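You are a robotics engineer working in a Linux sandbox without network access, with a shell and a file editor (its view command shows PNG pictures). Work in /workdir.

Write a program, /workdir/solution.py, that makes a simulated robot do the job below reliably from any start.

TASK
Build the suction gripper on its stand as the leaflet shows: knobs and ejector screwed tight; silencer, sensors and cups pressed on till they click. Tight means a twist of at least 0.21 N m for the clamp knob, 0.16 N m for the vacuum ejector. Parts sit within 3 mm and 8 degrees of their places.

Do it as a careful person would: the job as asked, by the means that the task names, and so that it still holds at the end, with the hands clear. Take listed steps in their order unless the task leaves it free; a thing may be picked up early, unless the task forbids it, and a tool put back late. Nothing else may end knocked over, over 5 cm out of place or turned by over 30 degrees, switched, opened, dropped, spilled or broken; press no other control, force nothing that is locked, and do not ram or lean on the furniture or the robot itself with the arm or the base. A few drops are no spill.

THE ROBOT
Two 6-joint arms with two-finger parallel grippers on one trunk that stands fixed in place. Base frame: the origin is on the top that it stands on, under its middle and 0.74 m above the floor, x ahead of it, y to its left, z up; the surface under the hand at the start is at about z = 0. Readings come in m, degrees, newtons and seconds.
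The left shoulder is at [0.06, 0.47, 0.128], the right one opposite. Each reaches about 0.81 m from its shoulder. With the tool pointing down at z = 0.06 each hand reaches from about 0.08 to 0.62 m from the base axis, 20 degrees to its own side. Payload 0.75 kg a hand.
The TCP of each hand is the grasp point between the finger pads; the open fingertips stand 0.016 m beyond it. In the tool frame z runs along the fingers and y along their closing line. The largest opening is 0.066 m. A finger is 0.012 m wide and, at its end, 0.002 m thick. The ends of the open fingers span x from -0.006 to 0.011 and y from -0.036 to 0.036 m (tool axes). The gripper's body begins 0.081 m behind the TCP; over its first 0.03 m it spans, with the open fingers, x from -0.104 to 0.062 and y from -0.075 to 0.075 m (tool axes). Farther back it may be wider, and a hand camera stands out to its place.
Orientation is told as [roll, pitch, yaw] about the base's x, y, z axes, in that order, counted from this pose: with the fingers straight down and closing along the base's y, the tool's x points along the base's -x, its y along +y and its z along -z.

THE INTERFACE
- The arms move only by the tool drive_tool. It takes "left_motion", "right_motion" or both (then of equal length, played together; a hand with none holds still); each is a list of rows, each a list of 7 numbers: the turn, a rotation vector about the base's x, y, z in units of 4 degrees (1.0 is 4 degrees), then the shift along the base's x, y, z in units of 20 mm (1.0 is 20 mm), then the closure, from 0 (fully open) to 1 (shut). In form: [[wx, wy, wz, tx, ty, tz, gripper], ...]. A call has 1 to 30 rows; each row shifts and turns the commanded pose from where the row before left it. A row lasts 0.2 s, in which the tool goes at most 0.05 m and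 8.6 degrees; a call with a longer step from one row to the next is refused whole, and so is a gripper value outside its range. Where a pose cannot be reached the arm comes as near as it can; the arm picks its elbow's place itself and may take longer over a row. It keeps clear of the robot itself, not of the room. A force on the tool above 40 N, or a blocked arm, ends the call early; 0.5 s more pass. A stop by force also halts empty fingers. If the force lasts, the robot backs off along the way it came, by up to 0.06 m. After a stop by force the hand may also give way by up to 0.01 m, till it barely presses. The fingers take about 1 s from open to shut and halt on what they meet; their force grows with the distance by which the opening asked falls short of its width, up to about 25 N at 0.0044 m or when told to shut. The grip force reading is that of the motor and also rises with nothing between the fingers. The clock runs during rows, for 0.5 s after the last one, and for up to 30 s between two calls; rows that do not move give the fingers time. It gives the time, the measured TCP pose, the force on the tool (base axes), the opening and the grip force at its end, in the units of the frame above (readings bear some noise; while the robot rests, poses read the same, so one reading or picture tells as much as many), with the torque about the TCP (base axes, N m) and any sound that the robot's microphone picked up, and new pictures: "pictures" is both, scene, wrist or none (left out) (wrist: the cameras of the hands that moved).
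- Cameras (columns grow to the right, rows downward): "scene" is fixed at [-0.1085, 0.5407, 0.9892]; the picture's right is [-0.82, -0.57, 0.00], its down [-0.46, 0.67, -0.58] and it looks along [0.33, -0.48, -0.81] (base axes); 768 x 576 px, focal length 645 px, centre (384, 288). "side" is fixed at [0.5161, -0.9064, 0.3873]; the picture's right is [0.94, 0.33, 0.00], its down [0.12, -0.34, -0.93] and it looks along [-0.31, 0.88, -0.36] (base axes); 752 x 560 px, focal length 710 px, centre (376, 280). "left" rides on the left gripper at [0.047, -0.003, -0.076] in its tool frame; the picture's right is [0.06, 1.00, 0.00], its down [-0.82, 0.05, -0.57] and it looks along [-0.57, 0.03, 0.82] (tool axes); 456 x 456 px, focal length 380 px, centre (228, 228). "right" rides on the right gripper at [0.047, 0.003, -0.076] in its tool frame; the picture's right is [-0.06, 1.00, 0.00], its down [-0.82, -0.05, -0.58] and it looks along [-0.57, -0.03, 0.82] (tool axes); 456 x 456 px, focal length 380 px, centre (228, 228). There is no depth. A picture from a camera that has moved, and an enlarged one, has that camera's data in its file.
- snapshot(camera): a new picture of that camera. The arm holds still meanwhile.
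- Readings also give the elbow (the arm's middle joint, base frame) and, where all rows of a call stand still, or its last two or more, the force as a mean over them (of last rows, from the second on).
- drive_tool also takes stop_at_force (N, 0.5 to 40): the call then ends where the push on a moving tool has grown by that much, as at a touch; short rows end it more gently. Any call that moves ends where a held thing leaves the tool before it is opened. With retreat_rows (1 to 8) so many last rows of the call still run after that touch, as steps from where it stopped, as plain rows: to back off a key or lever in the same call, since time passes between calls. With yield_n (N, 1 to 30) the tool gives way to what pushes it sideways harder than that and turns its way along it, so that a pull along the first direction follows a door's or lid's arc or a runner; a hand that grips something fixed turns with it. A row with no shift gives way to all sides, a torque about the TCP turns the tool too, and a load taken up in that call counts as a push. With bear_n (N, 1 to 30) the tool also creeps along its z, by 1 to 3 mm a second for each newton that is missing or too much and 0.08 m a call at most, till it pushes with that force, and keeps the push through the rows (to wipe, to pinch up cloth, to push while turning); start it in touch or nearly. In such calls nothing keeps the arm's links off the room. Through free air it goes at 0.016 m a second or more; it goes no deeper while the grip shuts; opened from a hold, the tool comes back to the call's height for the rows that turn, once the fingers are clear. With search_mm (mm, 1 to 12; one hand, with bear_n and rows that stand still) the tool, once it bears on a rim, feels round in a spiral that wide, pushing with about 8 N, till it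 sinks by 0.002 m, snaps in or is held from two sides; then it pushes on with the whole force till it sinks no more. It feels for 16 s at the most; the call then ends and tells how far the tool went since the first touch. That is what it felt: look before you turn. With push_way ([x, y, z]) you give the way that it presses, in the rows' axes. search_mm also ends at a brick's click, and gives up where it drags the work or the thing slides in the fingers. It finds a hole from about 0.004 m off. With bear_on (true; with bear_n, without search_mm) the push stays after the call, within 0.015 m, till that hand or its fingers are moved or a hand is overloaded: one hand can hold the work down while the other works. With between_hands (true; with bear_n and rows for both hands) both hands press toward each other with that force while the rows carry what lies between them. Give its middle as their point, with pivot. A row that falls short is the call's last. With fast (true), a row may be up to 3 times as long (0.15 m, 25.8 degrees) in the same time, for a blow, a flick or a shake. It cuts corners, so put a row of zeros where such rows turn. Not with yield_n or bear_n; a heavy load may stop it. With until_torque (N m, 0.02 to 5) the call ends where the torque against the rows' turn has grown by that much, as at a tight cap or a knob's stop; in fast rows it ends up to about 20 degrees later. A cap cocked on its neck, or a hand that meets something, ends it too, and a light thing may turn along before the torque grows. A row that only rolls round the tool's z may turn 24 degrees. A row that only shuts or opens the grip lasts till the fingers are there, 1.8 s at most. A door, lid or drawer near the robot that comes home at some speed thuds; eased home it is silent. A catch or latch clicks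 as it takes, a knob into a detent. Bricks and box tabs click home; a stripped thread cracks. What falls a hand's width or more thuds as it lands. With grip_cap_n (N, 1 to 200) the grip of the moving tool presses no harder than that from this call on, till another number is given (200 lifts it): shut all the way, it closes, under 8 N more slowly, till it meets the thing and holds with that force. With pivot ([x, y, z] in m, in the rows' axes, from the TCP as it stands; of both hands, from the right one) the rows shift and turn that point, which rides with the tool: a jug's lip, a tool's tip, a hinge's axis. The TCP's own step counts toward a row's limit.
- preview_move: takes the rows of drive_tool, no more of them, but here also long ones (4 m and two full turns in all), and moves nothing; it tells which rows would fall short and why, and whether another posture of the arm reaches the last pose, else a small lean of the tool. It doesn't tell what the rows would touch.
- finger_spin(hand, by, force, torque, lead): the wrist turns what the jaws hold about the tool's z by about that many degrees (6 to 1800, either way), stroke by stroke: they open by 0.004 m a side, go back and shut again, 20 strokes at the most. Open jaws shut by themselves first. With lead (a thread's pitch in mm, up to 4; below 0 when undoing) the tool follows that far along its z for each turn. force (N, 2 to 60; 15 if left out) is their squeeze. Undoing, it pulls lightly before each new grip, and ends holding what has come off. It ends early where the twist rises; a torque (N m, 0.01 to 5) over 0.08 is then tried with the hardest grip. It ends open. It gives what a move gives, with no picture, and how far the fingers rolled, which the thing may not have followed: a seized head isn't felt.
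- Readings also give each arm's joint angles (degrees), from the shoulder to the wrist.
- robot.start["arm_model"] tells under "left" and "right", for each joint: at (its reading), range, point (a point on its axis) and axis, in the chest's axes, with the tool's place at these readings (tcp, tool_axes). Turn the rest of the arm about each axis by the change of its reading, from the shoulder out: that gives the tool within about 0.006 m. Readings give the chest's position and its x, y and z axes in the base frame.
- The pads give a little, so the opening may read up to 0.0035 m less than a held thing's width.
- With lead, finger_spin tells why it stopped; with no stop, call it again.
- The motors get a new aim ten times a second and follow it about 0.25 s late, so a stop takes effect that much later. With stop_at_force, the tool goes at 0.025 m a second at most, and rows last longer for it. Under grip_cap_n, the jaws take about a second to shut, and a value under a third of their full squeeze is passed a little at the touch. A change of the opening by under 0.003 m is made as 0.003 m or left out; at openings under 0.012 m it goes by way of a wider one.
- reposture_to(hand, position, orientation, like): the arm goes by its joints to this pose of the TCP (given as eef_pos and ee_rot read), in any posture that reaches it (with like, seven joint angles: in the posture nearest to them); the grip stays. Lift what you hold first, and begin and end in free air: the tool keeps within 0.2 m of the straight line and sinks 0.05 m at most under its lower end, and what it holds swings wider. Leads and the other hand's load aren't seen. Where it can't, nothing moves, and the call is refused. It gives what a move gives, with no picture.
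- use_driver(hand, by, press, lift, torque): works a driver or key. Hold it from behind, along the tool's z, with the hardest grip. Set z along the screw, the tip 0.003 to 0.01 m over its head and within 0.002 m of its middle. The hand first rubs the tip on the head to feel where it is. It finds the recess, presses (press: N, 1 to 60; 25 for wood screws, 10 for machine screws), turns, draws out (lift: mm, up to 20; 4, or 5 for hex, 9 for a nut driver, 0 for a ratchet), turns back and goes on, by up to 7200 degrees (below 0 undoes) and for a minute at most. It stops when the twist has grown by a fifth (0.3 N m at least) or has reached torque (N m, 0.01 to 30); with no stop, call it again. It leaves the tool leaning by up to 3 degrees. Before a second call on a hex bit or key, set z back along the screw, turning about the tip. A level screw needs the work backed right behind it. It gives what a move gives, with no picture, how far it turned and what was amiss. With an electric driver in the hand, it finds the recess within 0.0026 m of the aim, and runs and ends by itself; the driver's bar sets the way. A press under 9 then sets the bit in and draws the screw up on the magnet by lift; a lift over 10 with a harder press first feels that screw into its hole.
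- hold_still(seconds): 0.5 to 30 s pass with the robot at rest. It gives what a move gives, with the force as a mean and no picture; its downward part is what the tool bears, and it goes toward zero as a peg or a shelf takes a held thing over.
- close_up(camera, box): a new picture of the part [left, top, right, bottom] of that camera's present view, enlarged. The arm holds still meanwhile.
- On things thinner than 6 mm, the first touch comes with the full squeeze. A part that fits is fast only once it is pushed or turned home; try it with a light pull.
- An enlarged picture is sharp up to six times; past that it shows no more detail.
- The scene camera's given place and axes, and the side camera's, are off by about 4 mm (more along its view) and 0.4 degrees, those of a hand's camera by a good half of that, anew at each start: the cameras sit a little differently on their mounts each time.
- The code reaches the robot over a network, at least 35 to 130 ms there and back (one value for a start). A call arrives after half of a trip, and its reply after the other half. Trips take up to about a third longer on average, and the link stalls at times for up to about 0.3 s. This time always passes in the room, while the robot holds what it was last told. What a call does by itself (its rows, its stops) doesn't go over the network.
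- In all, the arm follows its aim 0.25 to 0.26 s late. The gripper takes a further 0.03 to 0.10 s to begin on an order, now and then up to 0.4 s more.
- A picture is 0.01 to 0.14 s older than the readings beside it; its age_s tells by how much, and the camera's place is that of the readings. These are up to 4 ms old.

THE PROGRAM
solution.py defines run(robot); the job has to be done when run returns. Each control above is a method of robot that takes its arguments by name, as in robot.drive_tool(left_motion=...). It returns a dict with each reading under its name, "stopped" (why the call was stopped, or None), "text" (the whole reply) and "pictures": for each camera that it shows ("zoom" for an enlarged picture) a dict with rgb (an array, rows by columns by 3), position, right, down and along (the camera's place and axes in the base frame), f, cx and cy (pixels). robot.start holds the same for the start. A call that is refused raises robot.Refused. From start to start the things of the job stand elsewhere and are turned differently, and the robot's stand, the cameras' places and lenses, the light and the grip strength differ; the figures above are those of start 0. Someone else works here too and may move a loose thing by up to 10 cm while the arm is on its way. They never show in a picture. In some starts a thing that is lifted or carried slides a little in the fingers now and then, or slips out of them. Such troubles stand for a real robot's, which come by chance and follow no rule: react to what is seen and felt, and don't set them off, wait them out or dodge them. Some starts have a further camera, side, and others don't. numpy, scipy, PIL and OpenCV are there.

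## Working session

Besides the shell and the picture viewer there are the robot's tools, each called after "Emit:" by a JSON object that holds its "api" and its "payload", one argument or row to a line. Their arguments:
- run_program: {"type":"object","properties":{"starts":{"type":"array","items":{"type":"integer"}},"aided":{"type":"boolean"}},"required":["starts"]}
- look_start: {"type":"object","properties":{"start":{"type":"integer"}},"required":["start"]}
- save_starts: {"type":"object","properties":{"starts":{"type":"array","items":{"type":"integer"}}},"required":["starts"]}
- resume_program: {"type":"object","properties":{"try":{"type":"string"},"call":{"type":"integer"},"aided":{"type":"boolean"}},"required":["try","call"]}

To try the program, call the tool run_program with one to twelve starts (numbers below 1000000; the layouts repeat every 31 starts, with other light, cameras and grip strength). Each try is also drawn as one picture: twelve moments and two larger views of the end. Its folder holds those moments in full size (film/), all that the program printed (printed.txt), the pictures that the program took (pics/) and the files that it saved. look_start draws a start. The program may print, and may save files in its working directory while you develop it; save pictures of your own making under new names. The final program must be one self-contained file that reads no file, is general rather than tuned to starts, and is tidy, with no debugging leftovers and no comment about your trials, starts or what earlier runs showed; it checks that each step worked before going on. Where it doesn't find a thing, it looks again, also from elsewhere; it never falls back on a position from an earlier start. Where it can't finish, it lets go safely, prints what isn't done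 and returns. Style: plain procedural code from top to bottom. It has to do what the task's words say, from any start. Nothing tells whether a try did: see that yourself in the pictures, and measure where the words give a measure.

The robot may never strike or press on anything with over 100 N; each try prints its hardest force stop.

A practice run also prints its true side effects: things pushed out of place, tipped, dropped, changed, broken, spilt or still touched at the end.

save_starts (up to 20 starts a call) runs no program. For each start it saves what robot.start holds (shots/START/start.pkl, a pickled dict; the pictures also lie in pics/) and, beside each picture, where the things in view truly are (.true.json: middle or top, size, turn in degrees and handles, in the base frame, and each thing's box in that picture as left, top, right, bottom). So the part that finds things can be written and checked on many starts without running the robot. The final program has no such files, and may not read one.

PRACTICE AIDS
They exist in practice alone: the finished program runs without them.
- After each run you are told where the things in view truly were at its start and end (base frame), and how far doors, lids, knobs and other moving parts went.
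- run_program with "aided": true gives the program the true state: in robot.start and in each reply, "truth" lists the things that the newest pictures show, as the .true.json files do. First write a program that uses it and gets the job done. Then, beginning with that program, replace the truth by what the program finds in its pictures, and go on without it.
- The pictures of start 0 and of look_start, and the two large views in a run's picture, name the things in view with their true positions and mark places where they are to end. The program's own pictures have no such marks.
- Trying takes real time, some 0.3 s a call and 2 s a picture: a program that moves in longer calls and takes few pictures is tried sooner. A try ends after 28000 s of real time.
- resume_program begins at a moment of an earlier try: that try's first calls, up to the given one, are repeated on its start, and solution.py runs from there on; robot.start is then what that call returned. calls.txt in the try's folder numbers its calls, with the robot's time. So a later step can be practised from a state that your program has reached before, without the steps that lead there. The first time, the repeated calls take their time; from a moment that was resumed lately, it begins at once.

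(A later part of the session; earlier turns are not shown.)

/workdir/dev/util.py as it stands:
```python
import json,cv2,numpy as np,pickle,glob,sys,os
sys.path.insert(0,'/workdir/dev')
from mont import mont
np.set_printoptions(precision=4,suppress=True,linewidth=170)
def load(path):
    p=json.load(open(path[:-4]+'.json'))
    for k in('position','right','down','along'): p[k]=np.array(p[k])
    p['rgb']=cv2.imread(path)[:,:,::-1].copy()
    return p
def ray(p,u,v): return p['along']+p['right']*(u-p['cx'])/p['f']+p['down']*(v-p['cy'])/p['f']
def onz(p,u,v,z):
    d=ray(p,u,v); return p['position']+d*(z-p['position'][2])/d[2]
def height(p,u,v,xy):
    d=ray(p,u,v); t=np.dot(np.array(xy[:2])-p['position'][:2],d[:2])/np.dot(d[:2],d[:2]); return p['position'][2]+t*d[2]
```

```bash
cd /workdir && cat src/k_plan.py src/e_parts.py
```

```text
# ---------------------------------------------------------------- choosing grasps

# The leaflet's steps: the kind of part, the step that carries it (None: the stand) and its place there (mm).
STEPS = ([("spine", None, (0, 0, 36))]
         + [("cross arm", 0, (0, 85 * s, 20)) for s in PAIR] + [("knob", 0, (0, 85 * s, 32)) for s in PAIR]
         + [("ejector", 0, (0, 0, 20)), ("silencer", 5, (0, 0, 30))] + [("sensor", 0, (0, 44 * s, 9)) for s in PAIR]
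         + [(kind, arm, (58 * s, 0, z)) for kind, z in (("spring", 16), ("cup", 43)) for arm in (1, 2) for s in PAIR])
SCREWED, PRESSED = ("knob", "ejector"), ("silencer", "sensor", "cup")
SPOTS = np.array([(x, y, 0) for x in np.arange(0.07, 0.52, 0.02) for y in np.arange(-0.46, 0.47, 0.02)])
RELAY = 3.0    # the cost of setting a part down and taking it again, against that of an awkward grasp


def seat_pose(step):
    _, carrier, place = STEPS[step]
    under = S["stand"] if carrier is None else S["built"][carrier]["T"] if carrier in S["built"] else seat_pose(carrier)
    return under @ pose(np.array(place) * MM)


def still_to_come():
    return [{"kind": STEPS[step][0], "T": seat_pose(step)} for step in range(len(STEPS)) if step not in S["built"]]


def hold_pose(kind, hold, spin=0.0):
    """A part's pose in the tool's frame."""
    lean, height, depth, swivel = hold
    across = 0 if kind in SCREWED and lean == 0 else 3.8 * MM
    return pose((across, 0, 0.016 - depth), rot_z(swivel) @ rot_y(np.pi - lean) @ rot_z(spin)) @ pose((0, 0, -height))


def endways(in_hand):
    return abs(in_hand[1, 2]) > 0.7


def span(kind, in_hand):
    """A part's width between the fingers."""
    if endways(in_hand):
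        return np.ptp(KINDS[kind]["skin"][:, 2])
    by_neck = kind == "cup" and apply(inv(in_hand), [0.004, 0, 0.012])[2] < 0.009
    return 0.018 if by_neck else KINDS[kind]["width"]


def levelled(kind, T):
    """The same pose of a round part, turned about its axis till its y is level."""
    if KINDS[kind]["spins"] or tilt_of(T) < 0.2 or tilt_of(T) > np.pi - 0.2:
        return T
    return pose(T[:3, 3], rot_z(np.arctan2(T[1, 2], T[0, 2])) @ rot_y(tilt_of(T)))


def spins_of(kind, T, hold):
    """The turns about a lying part's axis from which a hold can be taken, each with its cost."""
    if KINDS[kind]["spins"]:
        return [(spin, 0) for spin in KINDS[kind]["spins"]]
    if abs(T[2, 2]) > 0.98:
        return [(spin * DEG, 0) for spin in range(0, 360, 60 if kind == "knob" else 15)]
    cants = (0, 25, -25) if hold in KINDS[kind]["spare"] else (0,)
    return [((spin + cant) * DEG, abs(cant) / 40) for spin in (0, 180) for cant in cants]


def lowest(kind, T):
    return apply(T, KINDS[kind]["skin"])[:, 2].min()


def hand_cost(space, side, T, widths, floor, rise=0.03, graze=0.0, leeway=0.0):
    """How awkward it is to have the hand at a pose and to get there, and the best opening; None if it can't be.
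    The fingers' sloping backs may graze things by so much; leeway is taken off all margins."""
    spare = 3 * DEG - 8 * leeway
    q = reach(side, T, spare)
    if q is None or any(reach(side, near, spare) is None for near in (shifted(T, rise * EZ), backed(T, 0.05 - 8 * leeway))):
        return None
    if apply(T, finger_points(widths[0]))[:, 2].min() < floor + 0.4 * MM - leeway:
        return None
    body = min(body_gap(space, side, T, q), body_gap(space, side, backed(T, 0.05), q))
    if body < 0.004 - leeway:
        return None
    gaps, own = [], min(own_gap(T, widths[-1]), own_gap(backed(T, 0.05), widths[-1]) + 0.005) + leeway
    for width in widths:
        points = np.vstack([apply(backed(T, back), finger_points(width)) for back in (0, 0.018)])
        points[:, 2] = np.maximum(points[:, 2], floor + 0.009)
        gaps.append(min(distance(space, points) + graze + leeway / 2, 0.007, 0.3 * own + 0.002))
    if max(gaps) < 0.3 * MM:
        return None
    failed = sum(s == side and alike_poses(T, tried, 0.015, 12 * DEG) for s, tried in S["failed"])
    strain = 4 * failed + max(0, 42 * DEG - q[2]) * 3 + max(0, 35 * DEG - q[4]) * 3 + 0.1 * abs(q[5]) + 0.1 * abs(q[3])
    return 0.002 / max(gaps) + 0.008 / body + strain, widths[int(np.argmax(gaps))]


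def best_pick(space, side, kind, T, hold, near=None):
    """The handiest way to take a lying part by a hold: cost, its pose in the hand and the opening. None if there is none."""
    T = levelled(kind, T)
    floor = lowest(kind, T)
    options = []
    for spin, cost in spins_of(kind, T, hold):
        in_hand = hold_pose(kind, hold, spin)
        widths = np.minimum(span(kind, in_hand) + np.array([15, 10, 6]) * MM, OPEN)
        found = hand_cost(space, side, T @ inv(in_hand), widths, floor, graze=2 * MM * (hold in KINDS[kind]["spare"]))
        if found:
            apart = 0 if near is None else np.linalg.norm(rotvec(near @ in_hand @ inv(T)))
            options.append((found[0] + cost + apart, in_hand, found[1]))
    return min(options, key=lambda o: o[0], default=None)


def best_put(space, side, kind, in_hand, targets, rise=0.03, leeway=0.0):
    """The handiest of some poses to bring a held part to: cost, that pose and the opening to let go with."""
    options, widths = [], span(kind, in_hand) + np.array([12, 7]) * MM
    for T in targets:
        found = hand_cost(space, side, T @ inv(in_hand), widths, lowest(kind, T), rise, leeway=leeway)
        if found:
            options.append((found[0], T, found[1]))
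    return min(options, key=lambda o: o[0], default=None)


def put_as_held(side, targets, rise=0.03):
    """The same for a part as it has come to lie in the hand, with smaller margins if need be."""
    part, space = S["held"][side], room()
    return (best_put(space, side, part["kind"], part["in_hand"], targets, rise)
            or best_put(space, side, part["kind"], part["in_hand"], targets, rise, 3 * MM))


def turned(kind, T):
    """All poses that leave a part the same as at T."""
    return [T @ pose(R=rot_z(a)) for a in ((0, np.pi) if KINDS[kind]["spins"] else np.arange(0, 360, 15) * DEG)]


def alike(kind, T, in_hand):
    """The poses like T in which a held part can be set down."""
    if abs(T[2, 2]) > 0.98:
        return turned(kind, T)
    if endways(in_hand):
        return [T @ pose(R=rot_z(-np.arctan2(in_hand[2, 1], in_hand[2, 0])))]
    closing = in_hand[1, :3]
    return [T @ pose(R=rot_z(a + np.arctan2(closing[0], closing[1]))) for a in (0, np.pi)]


def hold_cost(kind, hold):
    if hold in KINDS[kind]["spare"]:
        return 6 + 2 * hold[3] + 100 * abs(hold[1] - KINDS[kind]["model"]["middle"][2])
    deepest = max(h[2] for h in KINDS[kind]["holds"] if h[:2] == hold[:2])
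    return 1.5 * abs(hold[0]) + (0.8 if hold[2] < deepest else 0)


def view_cost(kind, hold):
    """The camera sees best how a held part meets its seat if it looks nearly along the part's axis."""
    return 0 if KINDS[kind]["spins"] else 3 * max(0, -hold[0]) + (4 * max(0, hold[0] - 15 * DEG) if kind == "cup" else 0)


def first_spin(kind):
    return (KINDS[kind]["spins"] or (0,))[0]


def finishes(step):
    """The hands and holds that can bring a part to its seat, each with its cost."""
    kind = STEPS[step][0]
    space, out = room(), []
    for side in SIDES:
        for hold in KINDS[kind]["holds"]:
            if abs(hold[0]) <= (0 if kind in SCREWED else 61 * DEG):
                put = best_put(space, side, kind, hold_pose(kind, hold, first_spin(kind)), turned(kind, seat_pose(step)),
                               KINDS[kind]["entry"] + 0.025)
                if put:
                    out.append((put[0] + hold_cost(kind, hold) + view_cost(kind, hold), side, hold))
    return sorted(out)


def any_grasp(kind):
    return sorted((hold_cost(kind, hold), side, hold) for side in SIDES for hold in KINDS[kind]["holds"]
                  if abs(hold[0]) <= 61 * DEG)


def best_way(space, kind, T, ends, bar=1e3):
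    """The cheapest pick that suits one of some (cost, hand, hold): a plan, or None."""
    best = None
    for cost, side, hold in ends:
        if cost + 0.5 >= (best["cost"] if best else bar):
            break
        pick = best_pick(space, side, kind, T, hold)
        if pick and cost + pick[0] < (best["cost"] if best else bar):
            best = {"cost": cost + pick[0], "side": side, "hold": hold, "in_hand": pick[1], "width": pick[2]}
    return best


def lay_downs(kind, spot, tilt):
    if tilt == 0 and not KINDS[kind]["spins"]:
        return [resting(kind, spot, 0, 0)]
    return [resting(kind, spot, yaw * DEG, tilt) for yaw in range(0, 180 if tilt == 0 else 360, 30)]


def free_spots(part, sides):
    """Clear places on the table that the given hands reach, the handiest first."""
    space = room(part, more=still_to_come())
    wanted = KINDS[part["kind"]]["width"] / 2 + 0.035
    out = []
    for spot in SPOTS:
        far = [np.linalg.norm((spot - SHOULDER[side])[:2]) for side in sides]
        if max(far) < 0.66 and min(far) > 0.24:
            gap = distance(space, spot[None] + 0.008 * EZ, far=wanted)
            if gap > wanted - 0.022:
                out.append((40 * (wanted - gap) + sum(12 * max(0, f - 0.5) for f in far)
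                            + np.linalg.norm(spot - middle(part)) + np.linalg.norm(spot - S["stand"][:3, 3]), spot))
    return [spot for _, spot in sorted(out, key=lambda o: o[0])]


def best_relay(part, ends, bar=1e3):
    """The cheapest way to set a part down where one of some (cost, hand, hold) can take it: a plan, or None."""
    kind = part["kind"]
    here, clear, later = room(), room(part), room(part, more=still_to_come())
    picks = []
    for group in ("holds", "spare"):
        if not picks or picks[0][0] > 3.5:
            found = [(side, hold, best_pick(here, side, kind, part["T"], hold)) for side in SIDES for hold in KINDS[kind][group]]
            picks += [(pick[0] + 0.4 * hold_cost(kind, hold), side, hold, pick) for side, hold, pick in found if pick]
            picks.sort(key=lambda p: p[0])
    best = None
    for tilt in ([0.0] if 0 in KINDS[kind]["rests"] else []) + ([np.pi / 2] if not KINDS[kind]["spins"] else []):
        for giver, taker in {(p[1], e[1]) for p in picks for e in ends}:
            tried, hits = [], 0
            for spot in free_spots(part, {giver, taker}):
                if hits >= 2 or len(tried) >= 14:
                    break
                if any(np.linalg.norm(spot - other) < 0.03 for other in tried):
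                    continue
                tried.append(spot)
                for T in lay_downs(kind, spot, tilt):
                    limit = (best["cost"] if best else bar) - RELAY - picks[0][0] - 0.5 - tilt
                    if distance(later, apply(T, KINDS[kind]["skin"])) < 0.01:
                        continue
                    then = best_way(later, kind, T, [e for e in ends if e[1] == taker], limit)
                    for cost, side, hold, pick in picks if then else ():
                        put = side == giver and best_put(clear, side, kind, pick[1], alike(kind, T, pick[1]))
                        if put:
                            hits += 1
                            cost += put[0] + then["cost"] + RELAY + tilt
                            if cost < (best["cost"] if best else bar):
                                best = {"cost": cost, "side": side, "hold": hold, "in_hand": pick[1], "width": pick[2],
                                        "spot": T}
                            break
    return best


def plan_to_clear(part):
    plan = best_relay(part, any_grasp(part["kind"]))
    return plan and dict(plan, part=part)


def plan_to_make_room(shapes, but):
    """A plan that takes away the nearest loose part round some placed shapes, or None."""
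    space = solids(shapes)
    gaps = [(distance(space, apply(p["T"], KINDS[p["kind"]]["skin"]), far=0.05), p) for p in loose() if p is not but]
    plans = (plan_to_clear(p) for gap, p in sorted(gaps, key=lambda g: g[0]) if gap < 0.04)
    return next((plan for plan in plans if plan), None)


def plan_for(step):
    """Which part to take for a step, how, and whether to set it down on the way: a plan, or None."""
    kind, ends, space = STEPS[step][0], finishes(step), room()
    if not ends:
        return plan_to_make_room([(KINDS[kind]["bulk"], seat_pose(step))], None)
    parts = sorted(loose(kind), key=lambda p: -p["merit"])[:sum(p["kind"] == kind for p in still_to_come())]
    best = None
    for part in parts:
        plan = best_way(space, kind, part["T"], ends, best["cost"] if best else 1e3)
        best = dict(plan, part=part) if plan else best
    for goal in (ends, any_grasp(kind)):
        for part in parts:
            if not best or goal is ends and best["cost"] > RELAY + ends[0][0] + 1.7:
                plan = best_relay(part, goal, best["cost"] if best else 1e3)
                best = dict(plan, part=part) if plan else best
    for part in parts:
        best = best or plan_to_make_room([placed_shape(part)], part)
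    return best


def hemmed_in(part):
    """Whether a part lies where the growing gripper would cover it or keep the hands from it."""
    kind, later = part["kind"], still_to_come()
    if (abs(apply(inv(S["stand"]), middle(part))[:2]) > (0.14, 0.18)).any() or KINDS[kind]["spins"]:
        return False
    near = distance(solids([placed_shape(p) for p in later]), apply(part["T"], KINDS[kind]["skin"])) < 0.012
    return near or best_way(room(more=later), kind, part["T"], any_grasp(kind), 3.2 + tilt_of(part["T"])) is None

def spots(model, colour):
    """Points spread over those faces of a shape that have one colour."""
    points = []
    for hull, paint in zip(model["hulls"], model["colour"]):
        low, high = hull[:16:2], hull[16::2]
        if paint == colour:
            rings = 1 + int(min(high[0, 2] - low[0, 2], 0.025) / 0.005)
            points += [low + (k + 0.5) / rings * (high - low) for k in range(rings)]
            points += [end.mean(0) + s * (end - end.mean(0))[k::2] for end in (low, high) for k, s in enumerate((0.6, 0.85))]
    return np.unique(np.vstack(points).round(6), axis=0) if points else np.zeros((0, 3))


def holds(leans, heights, depths, swivel=0):
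    """Ways to hold a part: the fingers' lean against its axis, the height on the axis, the depth from the
    fingertips, and the hand's swivel (90 degrees: by the end faces)."""
    return [(lean * DEG, height * MM, depth * MM, swivel * DEG)
            for lean in sorted({s * a for a in leans for s in PAIR}) for height in heights for depth in depths]


def part_kind(items, count, colour, rests, width, entry, usual, spare=(), bulk=None, spins=None):
    """A kind of part. It stands on z = 0 as it is built in; rests are the tilts at which it can lie (degrees);
    entry is how far it goes onto its seat; the spare holds are for getting it out of a tight place;
    spins are the turns about its axis that leave it the same, if it is not round."""
    model = shape(items)
    bulk = shape(bulk) if bulk else model
    return {"model": model, "bulk": bulk, "skin": outline(bulk, np.ones(3), 6 * MM)[0], "count": count,
            "spots": {paint: spots(bulk, paint) for paint in (colour, "brass")}, "colour": colour,
            "rests": np.array(rests) * DEG, "width": width * MM, "entry": entry * MM, "spins": spins,
            "holds": usual, "spare": list(spare)}


KINDS = {
    "spine": part_kind(
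        block("silver", 0, 20, 15, 108) + lathe("steel", [(20, 4.5), (31.3, 4.5), (32, 3.8)])
        + [i for s in PAIR for i in lathe("steel", [(20, 3.95), (45, 3.95), (46, 2.95)], 0, 85 * s)
           + [("ring", 0, 44 * s, 20, 5)] + block("silver", 20, 24.9, 15, 2.45, 0, 67.5 * s)
           + block("silver", 20, 24.9, 15, 2.45, 0, 102.5 * s)],
        1, "silver", [0], 30, 10, holds((0, 15, 30), [12], (8, 5)), holds([45], [12], [5]), spins=(np.pi / 2, -np.pi / 2)),
    "cross arm": part_kind(
        block("blue", 0, 12, 73, 13) + [("ring", 0, 0, 12, 4.45)]
        + [i for x in (-58, 58) for i in lathe("steel", [(16, 4.95), (41.9, 4.95), (43, 3.85)], x)
           + lathe("brass", [(43, 3.5), (49.7, 3.5), (51, 2.35)], x) + [("cone", x, 0, 12, 16, 8.2, 8.2, "steel")]],
        2, "blue", [0], 26, 26, holds([0], [10], [6]) + holds([15], [10], [4.7]) + holds([30], [10], [4]),
        spins=(0, np.pi)),
    "knob": part_kind(
        rod("brass", 0, 9.5, 8.1) + star(9.5, 14) + star(18.5, 14) + star(20, 12.6)
        + [("ring", 0, 0, 20, 4.75), ("cone", 0, 0, 9.5, 18.5, 12.9, 12.9, "black")]
        + [("cone", 11.4 * np.cos(a), 11.4 * np.sin(a), 9.5, 18.5, 3.6, 3.6, "black") for a in np.arange(6) * np.pi / 3],
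        2, "black", [0, 54, 90, 180], 29, 14,
        holds([0], [14], (8, 5)) + holds((25, 45), [14], (6, 4)) + holds([135], [13], [2.5]),
        holds([0], [16], [2.5]) + holds((70, 90, 110, 160), [14], [3]),
        bulk=rod("brass", 0, 9.5, 8.1) + rod("black", 9.5, 20, 15)),
    "ejector": part_kind(
        lathe("red", [(0, 13.9), (14.4, 13.9), (29.3, 13.9), (30, 13.2)]) + [("ring", 0, 0, 0, 5.5)]
        + lathe("brass", [(30, 3.5), (37, 3.5), (38, 2.6)]),
        1, "red", [90, 0], 28, 12, holds([0], [20], (11, 6)) + holds((40, 45, 50, 90), [16], (8, 5)),
        holds((60, 90, 120), (7, 15, 23), [5]) + holds([90], [19], [8], 90)),
    "silencer": part_kind(
        lathe("white", [(0, 9), (22, 9), (24, 7)]) + [("ring", 0, 0, 0, 4.7)],
        1, "white", [90, 0, 180], 18, 8, holds((0, 20), [15], (8, 5)) + holds((45, 52, 60, 90, 135), [14], (5, 3.5)),
        holds((60, 90, 120), (5, 18), [4]) + holds([90], [12], [6], 90)),
    "sensor": part_kind(
        lathe("brass", [(0, 3.7), (1.3, 5), (11, 5)]) + rod("steel", 11, 41, 8)
        + lathe("orange", [(41, 8), (52, 8), (53, 7)])[1:],
        2, "orange", [90], 16, 11,
        holds((0, 20), [44], [9]) + holds((45, 52, 60), [41], (4.5, 3.5)) + holds((70, 90, 110), [30], [4.5]),
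        holds((60, 90, 120), (16, 22, 38, 47), [4]) + holds([90], [26.5], [5], 90)),
    "spring": part_kind(
        rod("yellow", 1.5, 24.5, 8.45) + [("ring", 0, 0, z, 5.3) for z in (0.5, 25.5)],
        4, "yellow", [0, 90], 17, 35, holds((0, 20, 35), [16], (9, 5)) + holds((45, 52, 60, 90), [14], (4.5, 3.5)),
        holds((0, 30), [21], [4]) + holds((60, 90, 120), (6, 20), [4]) + holds([90], [13], [6], 90),
        bulk=rod("yellow", 0, 26, 8.6)),
    "cup": part_kind(
        lathe("green", [(0, 8.7), (10, 9), (12, 15), (14, 16), (16.1, 14.3), (24, 17.5)]) + [("ring", 0, 0, 0, 4.6)],
        4, "green", [0, 59, 82, 150, 180], 34, 8,
        holds((0, 15, 30, 45, 60), [19], (9, 6)) + holds([90], [17], [2.5]) + holds((125, 140), [3.5], [4]),
        holds((0, 30, 60, 90, 120), [19], [4])),
}


def middle(part):
    return apply(part["T"], KINDS[part["kind"]]["model"]["middle"])


def tilt_of(T):
    return angle(T[:3, 2], EZ)


def level_at(p):
    """The height of what lies under a point: the stand's plate, the tray or the table."""
    for T, half, top in ((S["stand"], (0.08, 0.125), 0.012), (S["tray"], (0.09, 0.12), 0.014)):
        if (abs(apply(inv(T), p)[:2]) < half).all():
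            return top
    return 0.0


def resting(kind, p, yaw, tilt):
    """The pose of a part that lies with its middle over a point."""
    R = rot_z(yaw) @ rot_y(tilt)
    centre = R @ KINDS[kind]["model"]["middle"]
    return pose((p[0] - centre[0], p[1] - centre[1], level_at(p) - (KINDS[kind]["skin"] @ R[2]).min()), R)
```

```bash
cd /workdir && cat src/c_fit.py; cat dev/exp8.py 2>/dev/null | head -120; cat dev/plan1.py dev/planall.sh
```

```text
# ---------------------------------------------------------------- fitting shapes to pictures

def project(view, P):
    """Pixels (as array indices) and depths of points."""
    Q = (np.atleast_2d(P) - view["T"][:3, 3]) @ view["T"][:3, :3]
    depth = np.maximum(Q[:, 2], 1e-3)
    return Q[:, :2] / depth[:, None] * view["f"] + view["c"], depth


def sight(view, px):
    """The line of sight through pixels, scaled to unit depth."""
    px = (np.atleast_2d(px) - view["c"]) / view["f"]
    return np.c_[px, np.ones(len(px))] @ view["T"][:3, :3].T


def on_level(view, px, z):
    way = sight(view, px)
    return view["T"][:3, 3] + way * ((z - view["T"][2, 3]) / np.minimum(way[:, 2], -1e-3))[:, None]


def in_sight(view, px, margin=3):
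    h, w = view["free"].shape
    ok = (px[:, 0] > margin) & (px[:, 0] < w - 1 - margin) & (px[:, 1] > margin) & (px[:, 1] < h - 1 - margin)
    ok[ok] = view["free"][px[ok, 1].round().astype(int), px[ok, 0].round().astype(int)] > 0
    return ok


def seen_edges(view, model, T, others=(), gap=5):
    """Visible edge samples of a shape at pose T, about gap pixels apart, in the shape's frame."""
    eye = apply(inv(T), view["T"][:3, 3])
    P, along = outline(model, eye, gap * np.linalg.norm(eye) / view["f"])
    keep = in_sight(view, project(view, apply(T, P))[0])
    P, along = P[keep], along[keep]
    keep = ~hidden(model, eye, P)
    for other, place in others:
        back = inv(place)
        keep[keep] = ~hidden(other, apply(back, view["T"][:3, 3]), apply(back @ T, P[keep]), 0.7 * MM)
    return P[keep], along[keep]


def edge_normals(view, T, P, along):
    px = project(view, apply(T, P))[0]
    way = project(view, apply(T, P + 1e-4 * along))[0] - px
    way /= np.maximum(np.linalg.norm(way, axis=1, keepdims=True), 1e-9)
    return px, np.c_[-way[:, 1], way[:, 0]]


def find_edges(view, px, normal, reach):
    """For each sample the likeliest picture edge along its normal: offset and strength (0 to 1)."""
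    half = int(np.ceil(2.2 * reach)) + 2
    s = np.arange(-half, half + 1, dtype=np.float32)
    profile = 0
    for aside in (-1.3, 0, 1.3):
        x = px[:, :1] + aside * normal[:, 1:] + s * normal[:, :1]
        y = px[:, 1:] - aside * normal[:, :1] + s * normal[:, 1:]
        profile = profile + cv2.remap(view["tone"], x.astype(np.float32), y.astype(np.float32), cv2.INTER_LINEAR,
                                      borderMode=cv2.BORDER_REPLICATE)
    slope = np.sqrt((((profile[:, 2:] - profile[:, :-2]) / 6) ** 2).sum(2))
    mid = slope[:, 1:-1]
    strength = np.clip((mid - view["grain"]) / (mid + 6), 0, 1) * ((mid >= slope[:, :-2]) & (mid > slope[:, 2:]))
    best = np.argmax(strength ** 2 * np.exp(-0.5 * (s[2:-2] / reach) ** 2), axis=1)
    row = np.arange(len(px))
    a, b, c = slope[row, best], slope[row, best + 1], slope[row, best + 2]
    return s[2:-2][best] + np.clip(0.5 * (a - c) / np.minimum(a - 2 * b + c, -1e-6), -0.5, 0.5), strength[row, best]


def belief(centre, shift, spin, axes=np.eye(3)):
    """How far a pose may be off: mm along and degrees about the given axes, turning about centre."""
    rows = np.zeros((6, 6))
    rows[:3, :3] = axes.T / (np.ones(3) * shift * MM)[:, None]
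    rows[3:, 3:] = axes.T / (np.ones(3) * spin * DEG)[:, None]
    return np.asarray(centre, float), rows.T @ rows


def nudged(T, centre, x):
    R = turn(x[3:])
    return pose(centre + x[:3] + R @ (T[:3, 3] - centre), R @ T[:3, :3])


def fit(views, model, start, prior, others=(), reaches=(5, 3, 2, 1.2, 1.2), mean=None):
    """Pull a shape's edges onto the pictures' edges. Gives the pose, how well it agrees (0 to 1),
    the number of samples and the information matrix."""
    centre, info = prior
    mean = start if mean is None else mean
    R = (start @ inv(mean))[:3, :3]
    x = np.r_[start[:3, 3] - centre - R @ (mean[:3, 3] - centre), rotvec(R)]
    T, agree, count, H = start, 0, 0, info
    for reach in reaches:
        found = []
        for view in views:
            P, along = seen_edges(view, model, T, others)
            if len(P) > 3:
                px, normal = edge_normals(view, T, P, along)
                offset, strength = find_edges(view, px, normal, reach)
                found.append((view, P, px + offset[:, None] * normal, normal, strength))
        if not found:
            return T, 0, 0, info
        for _ in range(3):
            H, g, good = info.copy(), -info @ x, []
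            for view, P, target, normal, strength in found:
                W = apply(T, P)
                px, depth = project(view, W)
                miss = ((target - px) * normal).sum(1)
                slope = np.c_[normal * view["f"], -((px - view["c"]) * normal).sum(1)] / depth[:, None]
                slope = slope @ view["T"][:3, :3].T
                J = np.c_[slope, np.cross(W - centre - x[:3], slope)]
                weight = strength / (1 + (miss / (0.6 * reach)) ** 2) ** 2 / (0.5 + 0.5 * reach) ** 2
                H += J.T @ (J * weight[:, None])
                g += J.T @ (weight * miss)
                good.append(np.minimum(2 * strength, 1) * np.exp(-0.5 * (miss / 1.0) ** 2))
            x = x + np.linalg.solve(H, g)
            T = nudged(mean, centre, x)
        good = np.concatenate(good)
        agree, count = good.mean(), len(good)
    return T, agree, count, H


def edge_maps(view):
    """Blurred edge strength in eight directions, at half size."""
    if "maps" not in view:
        small = cv2.pyrDown(view["tone"])
        gx, gy = cv2.Sobel(small, -1, 1, 0, scale=0.125), cv2.Sobel(small, -1, 0, 1, scale=0.125)
        xx, xy, yy = (gx * gx).sum(2), (gx * gy).sum(2), (gy * gy).sum(2)
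        size, angle = np.sqrt(xx + yy), 0.5 * np.arctan2(2 * xy, xx - yy)
        size = np.clip((size - view["grain"]) / (size + 8), 0, 1) * (view["free"][::2, ::2] > 0)
        view["maps"] = np.array([cv2.GaussianBlur(size * (np.cos(angle - k * np.pi / 8) ** 8 - 0.2), (0, 0), 0.8)
                                 for k in range(8)], np.float32)
    return view["maps"]


def slide(view, model, T, radius, others=(), keep=1):
    """Shift a shape across the picture to where its edges match best: a list of (score, pose)."""
    P, along = seen_edges(view, model, T, others, gap=8)
    if len(P) < 8:
        return []
    pick = np.linspace(0, len(P) - 1, min(len(P), 260)).astype(int)
    px, normal = edge_normals(view, T, P[pick], along[pick])
    r = int(radius / 2) + 1
    maps = np.pad(edge_maps(view), ((0, 0), (r, r), (r, r)))
    score = np.zeros((2 * r + 1, 2 * r + 1), np.float32)
    way = np.round(np.arctan2(normal[:, 1], normal[:, 0]) * 8 / np.pi).astype(int) % 8
    for (u, v), k in zip(np.round(px / 2).astype(int), way):
        score += maps[k, v:v + 2 * r + 1, u:u + 2 * r + 1]
    middle = apply(T, P.mean(0))
    at, depth = project(view, middle)
    out = []
    for _ in range(keep):
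        v, u = np.unravel_index(score.argmax(), score.shape)
        step = (sight(view, at + [2 * (u - r), 2 * (v - r)]) - sight(view, at))[0] * depth[0]
        out.append((score[v, u] / len(px), shifted(T, step)))
        cv2.circle(score, (int(u), int(v)), 4, -1e3, -1)
    return out


def tone_of(rgb):
    """Brightness and two colour differences, and the grain of their gradients."""
    tone = cv2.transform(rgb.astype(np.float32), np.array([[0.3, 0.5, 0.2], [0.8, -0.8, 0], [0.4, 0.4, -0.8]]))
    tone = cv2.GaussianBlur(tone, (0, 0), 0.6)
    return tone, 0.6 * float(np.median(np.linalg.norm(tone[::3, 2::3] - tone[::3, :-2:3], axis=2))) + 0.3

def run(robot):
  try:
    begin(robot); side='right'
    park(side)
    for actual in (0.066,0.02):
      grip(side,actual)
      for asked in (0.066,0.02):
       for yaw,r in ((90,.15),(90,.165),(-90,.165),(0,.13)):
        T=tool_pose(SHOULDER[side]*[1,1,0]+[r,0,0.005],yaw*DEG,0); q=reach(side,T); up=reach(side,shifted(T,0.12*EZ)); set_opening(side,asked)
        here=S['q'][side]; Ts=[arm_pose(here+s*(up-here)) for s in np.linspace(0,1,7)]+[arm_pose(q)]
        t=robot.preview_move(**{side+'_motion':[row(A,B,side) for A,B in zip(Ts,Ts[1:])]})['text']
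        note(actual,asked,yaw,r,t[30:110])
  except Exception: note(_tb.format_exc())
from det1 import *
import sys,re
STANDS=pickle.load(open('tmp/stands.pkl','rb')) if os.path.exists('tmp/stands.pkl') else {}
def fixtures_by_truth(k,start):
    best=None
    for cam in ('scene','side'):
        if cam not in start['pictures']: continue
        p=start['pictures'][cam]; T=camera_pose(p); th=json.load(open('shots/%d/pics/000_%s.true.json'%(k,cam)))['things']; th=[t for t in th if t.get('box') and 'arm' not in t['name'] and 'spine' not in t['name']]
        P=np.array([t['centre'] for t in th]); U=np.array([[(t['box'][0]+t['box'][2])/2-.5,(t['box'][1]+t['box'][3])/2-.5] for t in th]); v=view_of(p,T)
        from scipy.optimize import least_squares
        r=least_squares(lambda x:np.r_[(project(dict(v,T=nudged(T,T[:3,3],x)),P)[0]-U).ravel(),x[:3]/.005,x[3:]/.007],np.zeros(6),loss='soft_l1',x_scale=.005); v['T']=nudged(T,T[:3,3],r.x)
        for c in ((.29,.0),(.29,.08)):
            f=level_search(v,STAND,c,100)
            if best is None or f[1]>best[1]: best=f
    find_fixtures(); T=best[0]; print(k,'stand',(T[:2,3]*1000).round(),'was',(S['x'][:2]*1000).round(),round(best[1],2),file=sys.stderr)
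    S['x'][:3]=T[0,3],T[1,3],rotvec(T)[2]
def setup(k):
    start=pickle.load(open('shots/%d/start.pkl'%k,'rb'))
    class R: pass
    r=R(); r.start=start; r.snapshot=lambda camera:dict(pictures=start['pictures'],stopped=None)
    S.clear(); begin(r); S['built']={}
    if k not in STANDS:
        fixtures_by_truth(k,start); STANDS[k]=(S['x'].copy(),S['leaflet']); pickle.dump(STANDS,open('tmp/stands.pkl','wb'))
    S['x'],S['leaflet']=STANDS[k]; S.update(calibrated(S['x']))
    S['at']={s:tool_pose(SHOULDER[s]+[0.27,0,0.14]) for s in SIDES}
    for t in truth_of(k):
        kind=NAMES[t['name']]; tilt=t['tilt']*DEG if t['tilt']>10 else 0
        yaw=(t['yaw']+(180 if t['tilt']>10 else 0)+(0 if kind!='spring' else 90))*DEG
        if kind=='cross arm' and t['size'][0]<t['size'][1] or kind=='spine' and t['size'][0]>t['size'][1]: yaw=(t['yaw']+90)*DEG
        S['parts'].append(dict(kind=kind,T=resting(kind,np.array(t['centre']),yaw,tilt),merit=1,seated=False))
    rng=np.random.default_rng(k)
    while True:
        p=np.r_[rng.uniform(.08,.5),rng.uniform(-.48,.1),0]; T=resting('silencer',p,rng.uniform(0,6.3),np.pi/2)
        if distance(room(),apply(T,KINDS['silencer']['skin'])+[0,0,.006])>.005 and distance(solids([placed_shape(q) for q in S['parts']]),apply(T,KINDS['silencer']['skin']))>.015: break
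    S['parts'].append(dict(kind='silencer',T=T,merit=1,seated=False))
def show(p): return '%s%+d/%d%s(%.1f)'%(('END' if p['hold'][3] else 'SPARE' if p['hold'] in KINDS[p['part']['kind']]['spare'] else '')+p['side'][0],round(p['hold'][0]/DEG),p['hold'][2]*1000,'>%d,%d,t%d'%(*(p['spot'][:2,3]*100),tilt_of(p['spot'])/DEG) if 'spot' in p else '',p['cost'])
if __name__=='__main__':
  for k in map(int,sys.argv[1:]):
    setup(k); t0=time.time(); out=[]; n=0
    for q in loose():
        if hemmed_in(q):
            p=plan_to_clear(q); out.append('clear-%s:%s'%(q['kind'][:3],show(p) if p else 'FAIL%s'%(((middle(q)-S['stand'][:3,3])*1000).astype(int).tolist(),int(tilt_of(q['T'])/DEG)).__repr__())); n+=1
            if p: q['T']=p['spot']
    for step in range(len(STEPS)):
        out.append(STEPS[step][0][:3]+':')
        for _ in range(4):
            p=plan_for(step)
            if not p: out.append('FAIL%s'%[((middle(q)*1000).astype(int).tolist(),int(tilt_of(q['T'])/DEG)) for q in loose(STEPS[step][0])]); S['built'][step]=dict(kind=STEPS[step][0],T=seat_pose(step),seated=True); S['parts'].append(S['built'][step]); break
            out.append(show(p)); n+=1
            if 'spot' in p: p['part']['T']=p['spot']
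            else: p['part'].update(T=seat_pose(step),seated=True); S['built'][step]=p['part']; break
    print(k,(S['stand'][:2,3]*1000).astype(int),'%d moves %.0fs'%(n,time.time()-t0),' '.join(out),flush=True)
#!/bin/bash
cd /workdir
(timeout 570 python3 dev/plan1.py $(seq 0 2 30) > tmp/p0.txt 2>&1 &  timeout 570 python3 dev/plan1.py $(seq 1 2 30) > tmp/p1.txt 2>&1; wait)
cat tmp/p0.txt tmp/p1.txt | sort -n | python3 -c "
import sys,re
for l in sys.stdin:
    print(l[:26].split(' clear')[0], [w for w in re.findall(r'[a-z-]+: ?(?:\S+>\S+ )*(?:FAIL[^:]*|(?:END|SPARE)\S+)',l)], 'max cost',max(map(float,re.findall(r'\((\d+\.\d)\)',l)),default=0))
"
```

```bash
cd /workdir && ls dev/exp*.py && grep -l wobble dev/*.py && cat $(grep -l wobble dev/*.py | head -1); cat dev/fx1.py; cat src/i_find.py | sed -n 1,272p | grep -n "^def " 
```

```text
dev/exp1.py
dev/exp2.py
dev/exp3.py
dev/exp4.py
dev/exp5.py
dev/exp6.py
dev/exp7.py
dev/exp8.py
dev/exp9.py
dev/exp_base.py
dev/exp1.py
def levers_at(side,point):
    q=S["q"][side]+S["offsets"][side]; b=apply(forward(side,q),point)
    return np.array([apply(forward(side,q+1e-6*e),point)-b for e in np.eye(6)])/1e-6
def play(side,poses,**o):
    rows=[r for A,B in zip(poses,poses[1:]) for r in rows_to(A,B,side)]
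    while rows:
        now,rows=rows[:30],rows[30:]
        if drive(side,now,**o)["stopped"]: return True
def m_circle(side,F,turns=2,n=12):
    part=S["held"][side]; J=levers_at(side,part["in_hand"][:3,3]); q0=arm_angles(command(S["aim"][side],S["lead"][side]))
    P=[arm_pose(q0)]; ph=np.random.rand()*6.28
    for k in range(turns*n):
        a=ph+2*np.pi*k/n; f=F*min(1,(k+1)/3)*np.array([np.cos(a),np.sin(a),0]); t=J@f/STIFFNESS
        P.append(arm_pose(q0+t+SLACK*np.clip(t/(0.1*DEG+0.3*SLACK),-1,1)*[1,0,0,1,1,1]))
    play(side,P+[P[0]]*2)
def about_tip(side,rotvecs):
    part=S["held"][side]; T0=command(S["aim"][side],S["lead"][side]); Ri=T0[:3,:3]@S["at"][side][:3,:3].T
    c=apply(T0,part["in_hand"][:3,3])
    play(side,[T0]+[nudged(T0,c,np.r_[0,0,0,Ri@r]) for r in rotvecs]+[T0]*2)
def m_twist(side): about_tip(side,[EZ*9*DEG*np.sin(k*np.pi/4) for k in range(1,24)])
def m_wobble(side): about_tip(side,[3.5*DEG*min(1,k/3)*np.array([np.cos(k*np.pi/5),np.sin(k*np.pi/5),0]) for k in range(1,24)])
def m_peck(side):
    T0=command(S["aim"][side],S["lead"][side]); q=S["q"][side]; P=[T0]
    J=levers_at(side,S["held"][side]["in_hand"][:3,3]); q0=arm_angles(T0)
    up=J@EZ; up=up/STIFFNESS*4+2*SLACK*np.clip(up/0.05,-1,1)*[0,1,1,0,1,0]
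    ph=np.random.rand()*6.28
    for k in range(5):
        d=0.001*np.array([np.cos(ph+2.5*k),np.sin(ph+2.5*k),0])
        P+=[shifted(arm_pose(q0+up),d)]*2+[shifted(T0,d)]*3
    play(side,P+[T0])
def m_search(side):
    q = inverse(side, shifted(S["at"][side], -0.004 * EZ))
    told_way = unit(arm_pose(q - S["offsets"][side])[:3, 3] - arm_pose(S["q"][side])[:3, 3])
    drive(side, [row(pose(), pose(), side)] * 2, bear_n=3, search_mm=2, push_way=told_way.tolist())
    S["lead"][side], S["aim"][side] = np.zeros(6), S["q"][side]
MOVES={'c1':lambda s:m_circle(s,1.2),'c3':lambda s:m_circle(s,3),'twist':m_twist,'wobble':m_wobble,'peck':m_peck,'search':m_search}
def trials(step,until):
    kind=STEPS[step][0]; side=fetch(step); part=S["held"][side]; entry=KINDS[kind]["entry"]
    seat=bring_over(side,step); rim=0.027 if kind=='spring' else entry; k=np.random.randint(6); n=0
    while S['reply']['clock']<until:
        n+=1
        seat = sight_seat(view_after(side, line(side, S["at"][side], over_seat(side, seat, entry + 0.006), 0.003)), side, step)
        if tilt_of(part["T"]) > 5 * DEG:
            seat = bring_over(side, step); continue
        a=np.random.rand()*6.28; r=(0 if n%4==1 else np.random.uniform(.4,1.2) if kind!='cup' else np.random.uniform(.8,2))*MM
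        aim=shifted(seat,r*np.array([np.cos(a),np.sin(a),0]))
        line_up(side,aim); asked=rim-0.0045
        if kind=='spring': straight(side,over_seat(side,aim,0.031),0.003)
        straight(side,over_seat(side,aim,asked),0.003)
        def state():
            x=unit(S["at"][side][:3,1]*[1,1,0]); d=part["T"][:3,3]-seat[:3,3]
            return np.array([d@np.cross(x,EZ),d@x,d[2]])*1000
        s0=state(); f0=bearing(side); name='-'; s1=s0; before=part["in_hand"].copy()
        if rim-0.0027<s0[2]*MM<rim+0.003:
            name=list(MOVES)[k%6]; k+=1
            MOVES[name](side); s1=state()
        f1=bearing(side)
        sight_seat(snap(side),side,step); s2=state()
        note('TRIAL',kind,name,s0,round(f0,1),s1,round(f1,1),s2,round(float(rotvec(inv(before)@part["in_hand"])@before[1,:3]/DEG),1),'snaps',S['snaps'])
        if S['snaps']: break
        follow(side, way_up(side, entry + 0.008 - min(asked,s1[2]*MM)))
    return side
def spring_drop(step,side):
    part=S["held"][side]; entry=KINDS['spring']["entry"]; seat=bring_over(side,step)
    for n in range(6):
        seat = sight_seat(view_after(side, line(side, S["at"][side], over_seat(side, seat, entry + 0.006), 0.003)), side, step)
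        line_up(side,seat); straight(side,over_seat(side,seat,0.031),0.003); straight(side,over_seat(side,shifted(seat,0.001*EY),0.0275),0.003)
        if off_seat(part,seat)[1]<0.031: break
        follow(side, way_up(side, 0.014))
    note('DROP at',apply(inv(seat),part["T"][:3,3])*1000)
    grip(side,0.0185); S["held"][side]=None; part["seated"]=True; S["built"][step]=part
    v=snap(side); note('DROP loose',measure(v,step),off_seat(part,seat))
    T0=command(S["aim"][side],S["lead"][side])
    play(side,[T0]+[shifted(T0,T0[:3,1]*0.0035*np.sin(k*np.pi/3)) for k in range(1,19)])
    v=snap(side); note('DROP jiggled',measure(v,step),off_seat(part,seat))
    v=let_go(side,0.03); note('DROP end',measure(v,step),off_seat(part,seat))
def run(robot):
  try:
    n=int(_os.getcwd().split('start')[-1]); np.random.seed(n)
    begin(robot); first_look(); CAP[:]=[1000,9]
    group=GROUP[n]
    go([0] if group=='sensor' else [0,1]); S["busy"]='right'
    T=S['reply']['clock']; end=max(T+330,720)
    if group=='spring':
        side=trials(9,end-120); spring_drop(9,side); spring_drop(10,fetch(10))
    else: trials(7 if group=='sensor' else 13,end)
    note('END')
  except Exception: note(_tb.format_exc()); checkpoint()
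GROUP={62+l:g for g,ls in dict(sensor=(1,2,5,8,11),spring=(7,12,0),cup=(4,10,13,16)).items() for l in ls}
from runlog import *
for r in sorted(glob.glob('/workdir/runs/02[01]_*')):
    cps=sorted(glob.glob(r+'/cp_*.pkl'),key=lambda f:int(f.split('_')[-1][:-4]))
    st=pickle.load(open(cps[0],'rb'))[0]
    E=[e for e in entries(r) if e[0]=='view'][:1]
    fx=E[0][6]; n=int(r.split('start')[-1])
    j=json.load(open(r+'/pics/000_scene.json'))
    print(n,n%31,'stand',np.round(st['stand'][:2,3],3),round(rotvec(st['stand'])[2]/DEG,1),'first',np.round(fx['stand'][:2,3],3),round(rotvec(fx['stand'])[2]/DEG,1),'tray',np.round(st['x'][3:5],3),round(st['x'][5]/DEG,1),'leaf',np.round((inv(st['stand'])@fx['leaflet'])[:2,3],3),round(rotvec(fx['leaflet'])[2]/DEG),'cam',np.round(j['position'],2),os.path.exists(r+'/pics/000_side.png'))
10:def cover(view, things, colours=None, grow=0.0):
23:def arm_shapes(view):
35:def survey_maps(view):
66:def in_the_way(views, model, T, but=()):
79:def unhidden(view, P, others):
88:def showing(view, kind, T, others, colour=None):
103:def standing_out(view, kind, T):
110:def lying_belief(kind, T, shift=5.0, lean=1.0):
115:def guesses(view, kind, blob):
140:def judge(view, kind, T, others, lean=1.0):
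157:def identify(view, kind, poses, but=(), tries=3):
174:def identify_anew(view, part, tries=3):
181:def orient(view, part):
199:def loose(kind=None):
203:def forget(part):
207:def lose(part):
214:def overlap(a, b):
220:def review(view):
240:def detect(view):
```

```bash
cd /workdir && cp -r src src_bak_0515 && cat dev/an22.py | head -40; cat dev/runlog.py; nproc; free -g | head -2
```

```text
from runlog import *
rows=[]
for r in sorted(glob.glob('/workdir/runs/020_*')):
    C=[e for e in entries(r) if e[0]=='call']
    for i in range(3,len(C)):
        _,n,name,k,rep,at,lead=C[i]
        if name!='drive_tool' or 'until_torque' in k: continue
        side='left' if 'left_motion' in k else 'right'; M=np.array(k[side+'_motion'])
        if len(M)>3 and abs(M[:,3:6]).max()<1e-9 and abs(M[:,:3]).max()>3 and 'until_torque' in C[i-2][3]:
            z=[C[j][5][side][2,3]*1000 for j in range(i-4,i+1)]
            rows.append((int(r[-2:]),n,rep[side+'_joint angles'][3],lead[side][1],lead[side][2],bool(C[i-2][4]['stopped']),*np.diff(z)))
R=np.array(rows); print(len(R))
for name,m in (('stopped',R[:,5]==1),('down',(R[:,5]==0)&(R[:,3]>.5)),('up',(R[:,5]==0)&(R[:,3]<-.5)),('mid',(R[:,5]==0)&(abs(R[:,3])<=.5))):
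    for nm,m2 in (('far',R[:,2]<65),('near',R[:,2]>=65)):
        X=R[m&m2][:,6:]
        if len(X): print(name,nm,len(X),'grip,roll,open,back mean',X.mean(0).round(1),'sd',X.std(0).round(1),'sum min/max',X.sum(1).min().round(1),X.sum(1).max().round(1))
from util import *
for _f in sorted(glob.glob('/workdir/src/[a-y]_*.py')): exec(open(_f).read())
def entries(run):
    out=[]
    with open(run+'/log.pkl','rb') as f:
        while True:
            try: out.append(pickle.load(f))
            except Exception: break
    return out
def pic_index(run):
    out=[]
    for j in sorted(glob.glob(run+'/pics/*.json')):
        if j.endswith('.true.json'): continue
        p=json.load(open(j)); out.append((j[:-5]+'.png',np.array(p['position']),p['f'],p['cx'],p['cy']))
    return out
def run_views(run,cp=None):
    """views of a run, lazily loaded; with cp: camera poses from that checkpoint's calibration"""
    idx=pic_index(run); out=[]; used=set()
    st=pickle.load(open(cp,'rb'))[0] if cp else None
    for e in entries(run):
        if e[0]!='view': continue
        _,n,v,op,pos,parts,fx=e
        c=[i for i in idx if abs(i[2]-v['f'])<.01 and abs(i[3]-.5-v['c'][0])<.01 and abs(i[4]-.5-v['c'][1])<.01 and np.linalg.norm(i[1]-pos)<2e-4 and i[0] not in used]
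        if not c: continue
        used.add(c[0][0]); v=dict(v,n=n,file=c[0][0],opening=op,parts=parts,fx=fx)
        if st: v['tool']=forward(v['side'],v['q']+st['offsets'][v['side']]); v['T']=v['tool']@st['mount'][v['side']]
        out.append(v)
    return out
def full(v):
    rgb=cv2.imread(v['file'])[:,:,::-1].copy(); tone,grain=tone_of(rgb)
    w=dict(v,rgb=rgb,tone=tone,grain=grain,free=np.ones(tone.shape[:2],np.uint8))
    for s in PAIR:
        corners=project(w,apply(v['tool'],finger_corners(v['opening'],s)))[0]
        hull=cv2.convexHull(np.clip(corners,-20000,20000).round().astype(np.int32))
        cv2.fillConvexPoly(w['free'],hull,0); cv2.polylines(w['free'],[hull],True,0,3+int(v['f']/130))
    return w
def draw(view,items,scale=2,others=()):
    im=cv2.resize(view['rgb'][:,:,::-1],None,fx=scale,fy=scale,interpolation=cv2.INTER_CUBIC)
    for m,T,col in items:
        P,_=seen_edges(view,m,T,others,gap=4)
        if len(P):
            for u in (project(view,apply(T,P))[0]+.5)*scale-.5: cv2.circle(im,(int(round(u[0])),int(round(u[1]))),1 if scale>.9 else 0,col,-1)
    return im
2
               total        used        free      shared  buff/cache   available
Mem:               3           0           3           0           0           3
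```

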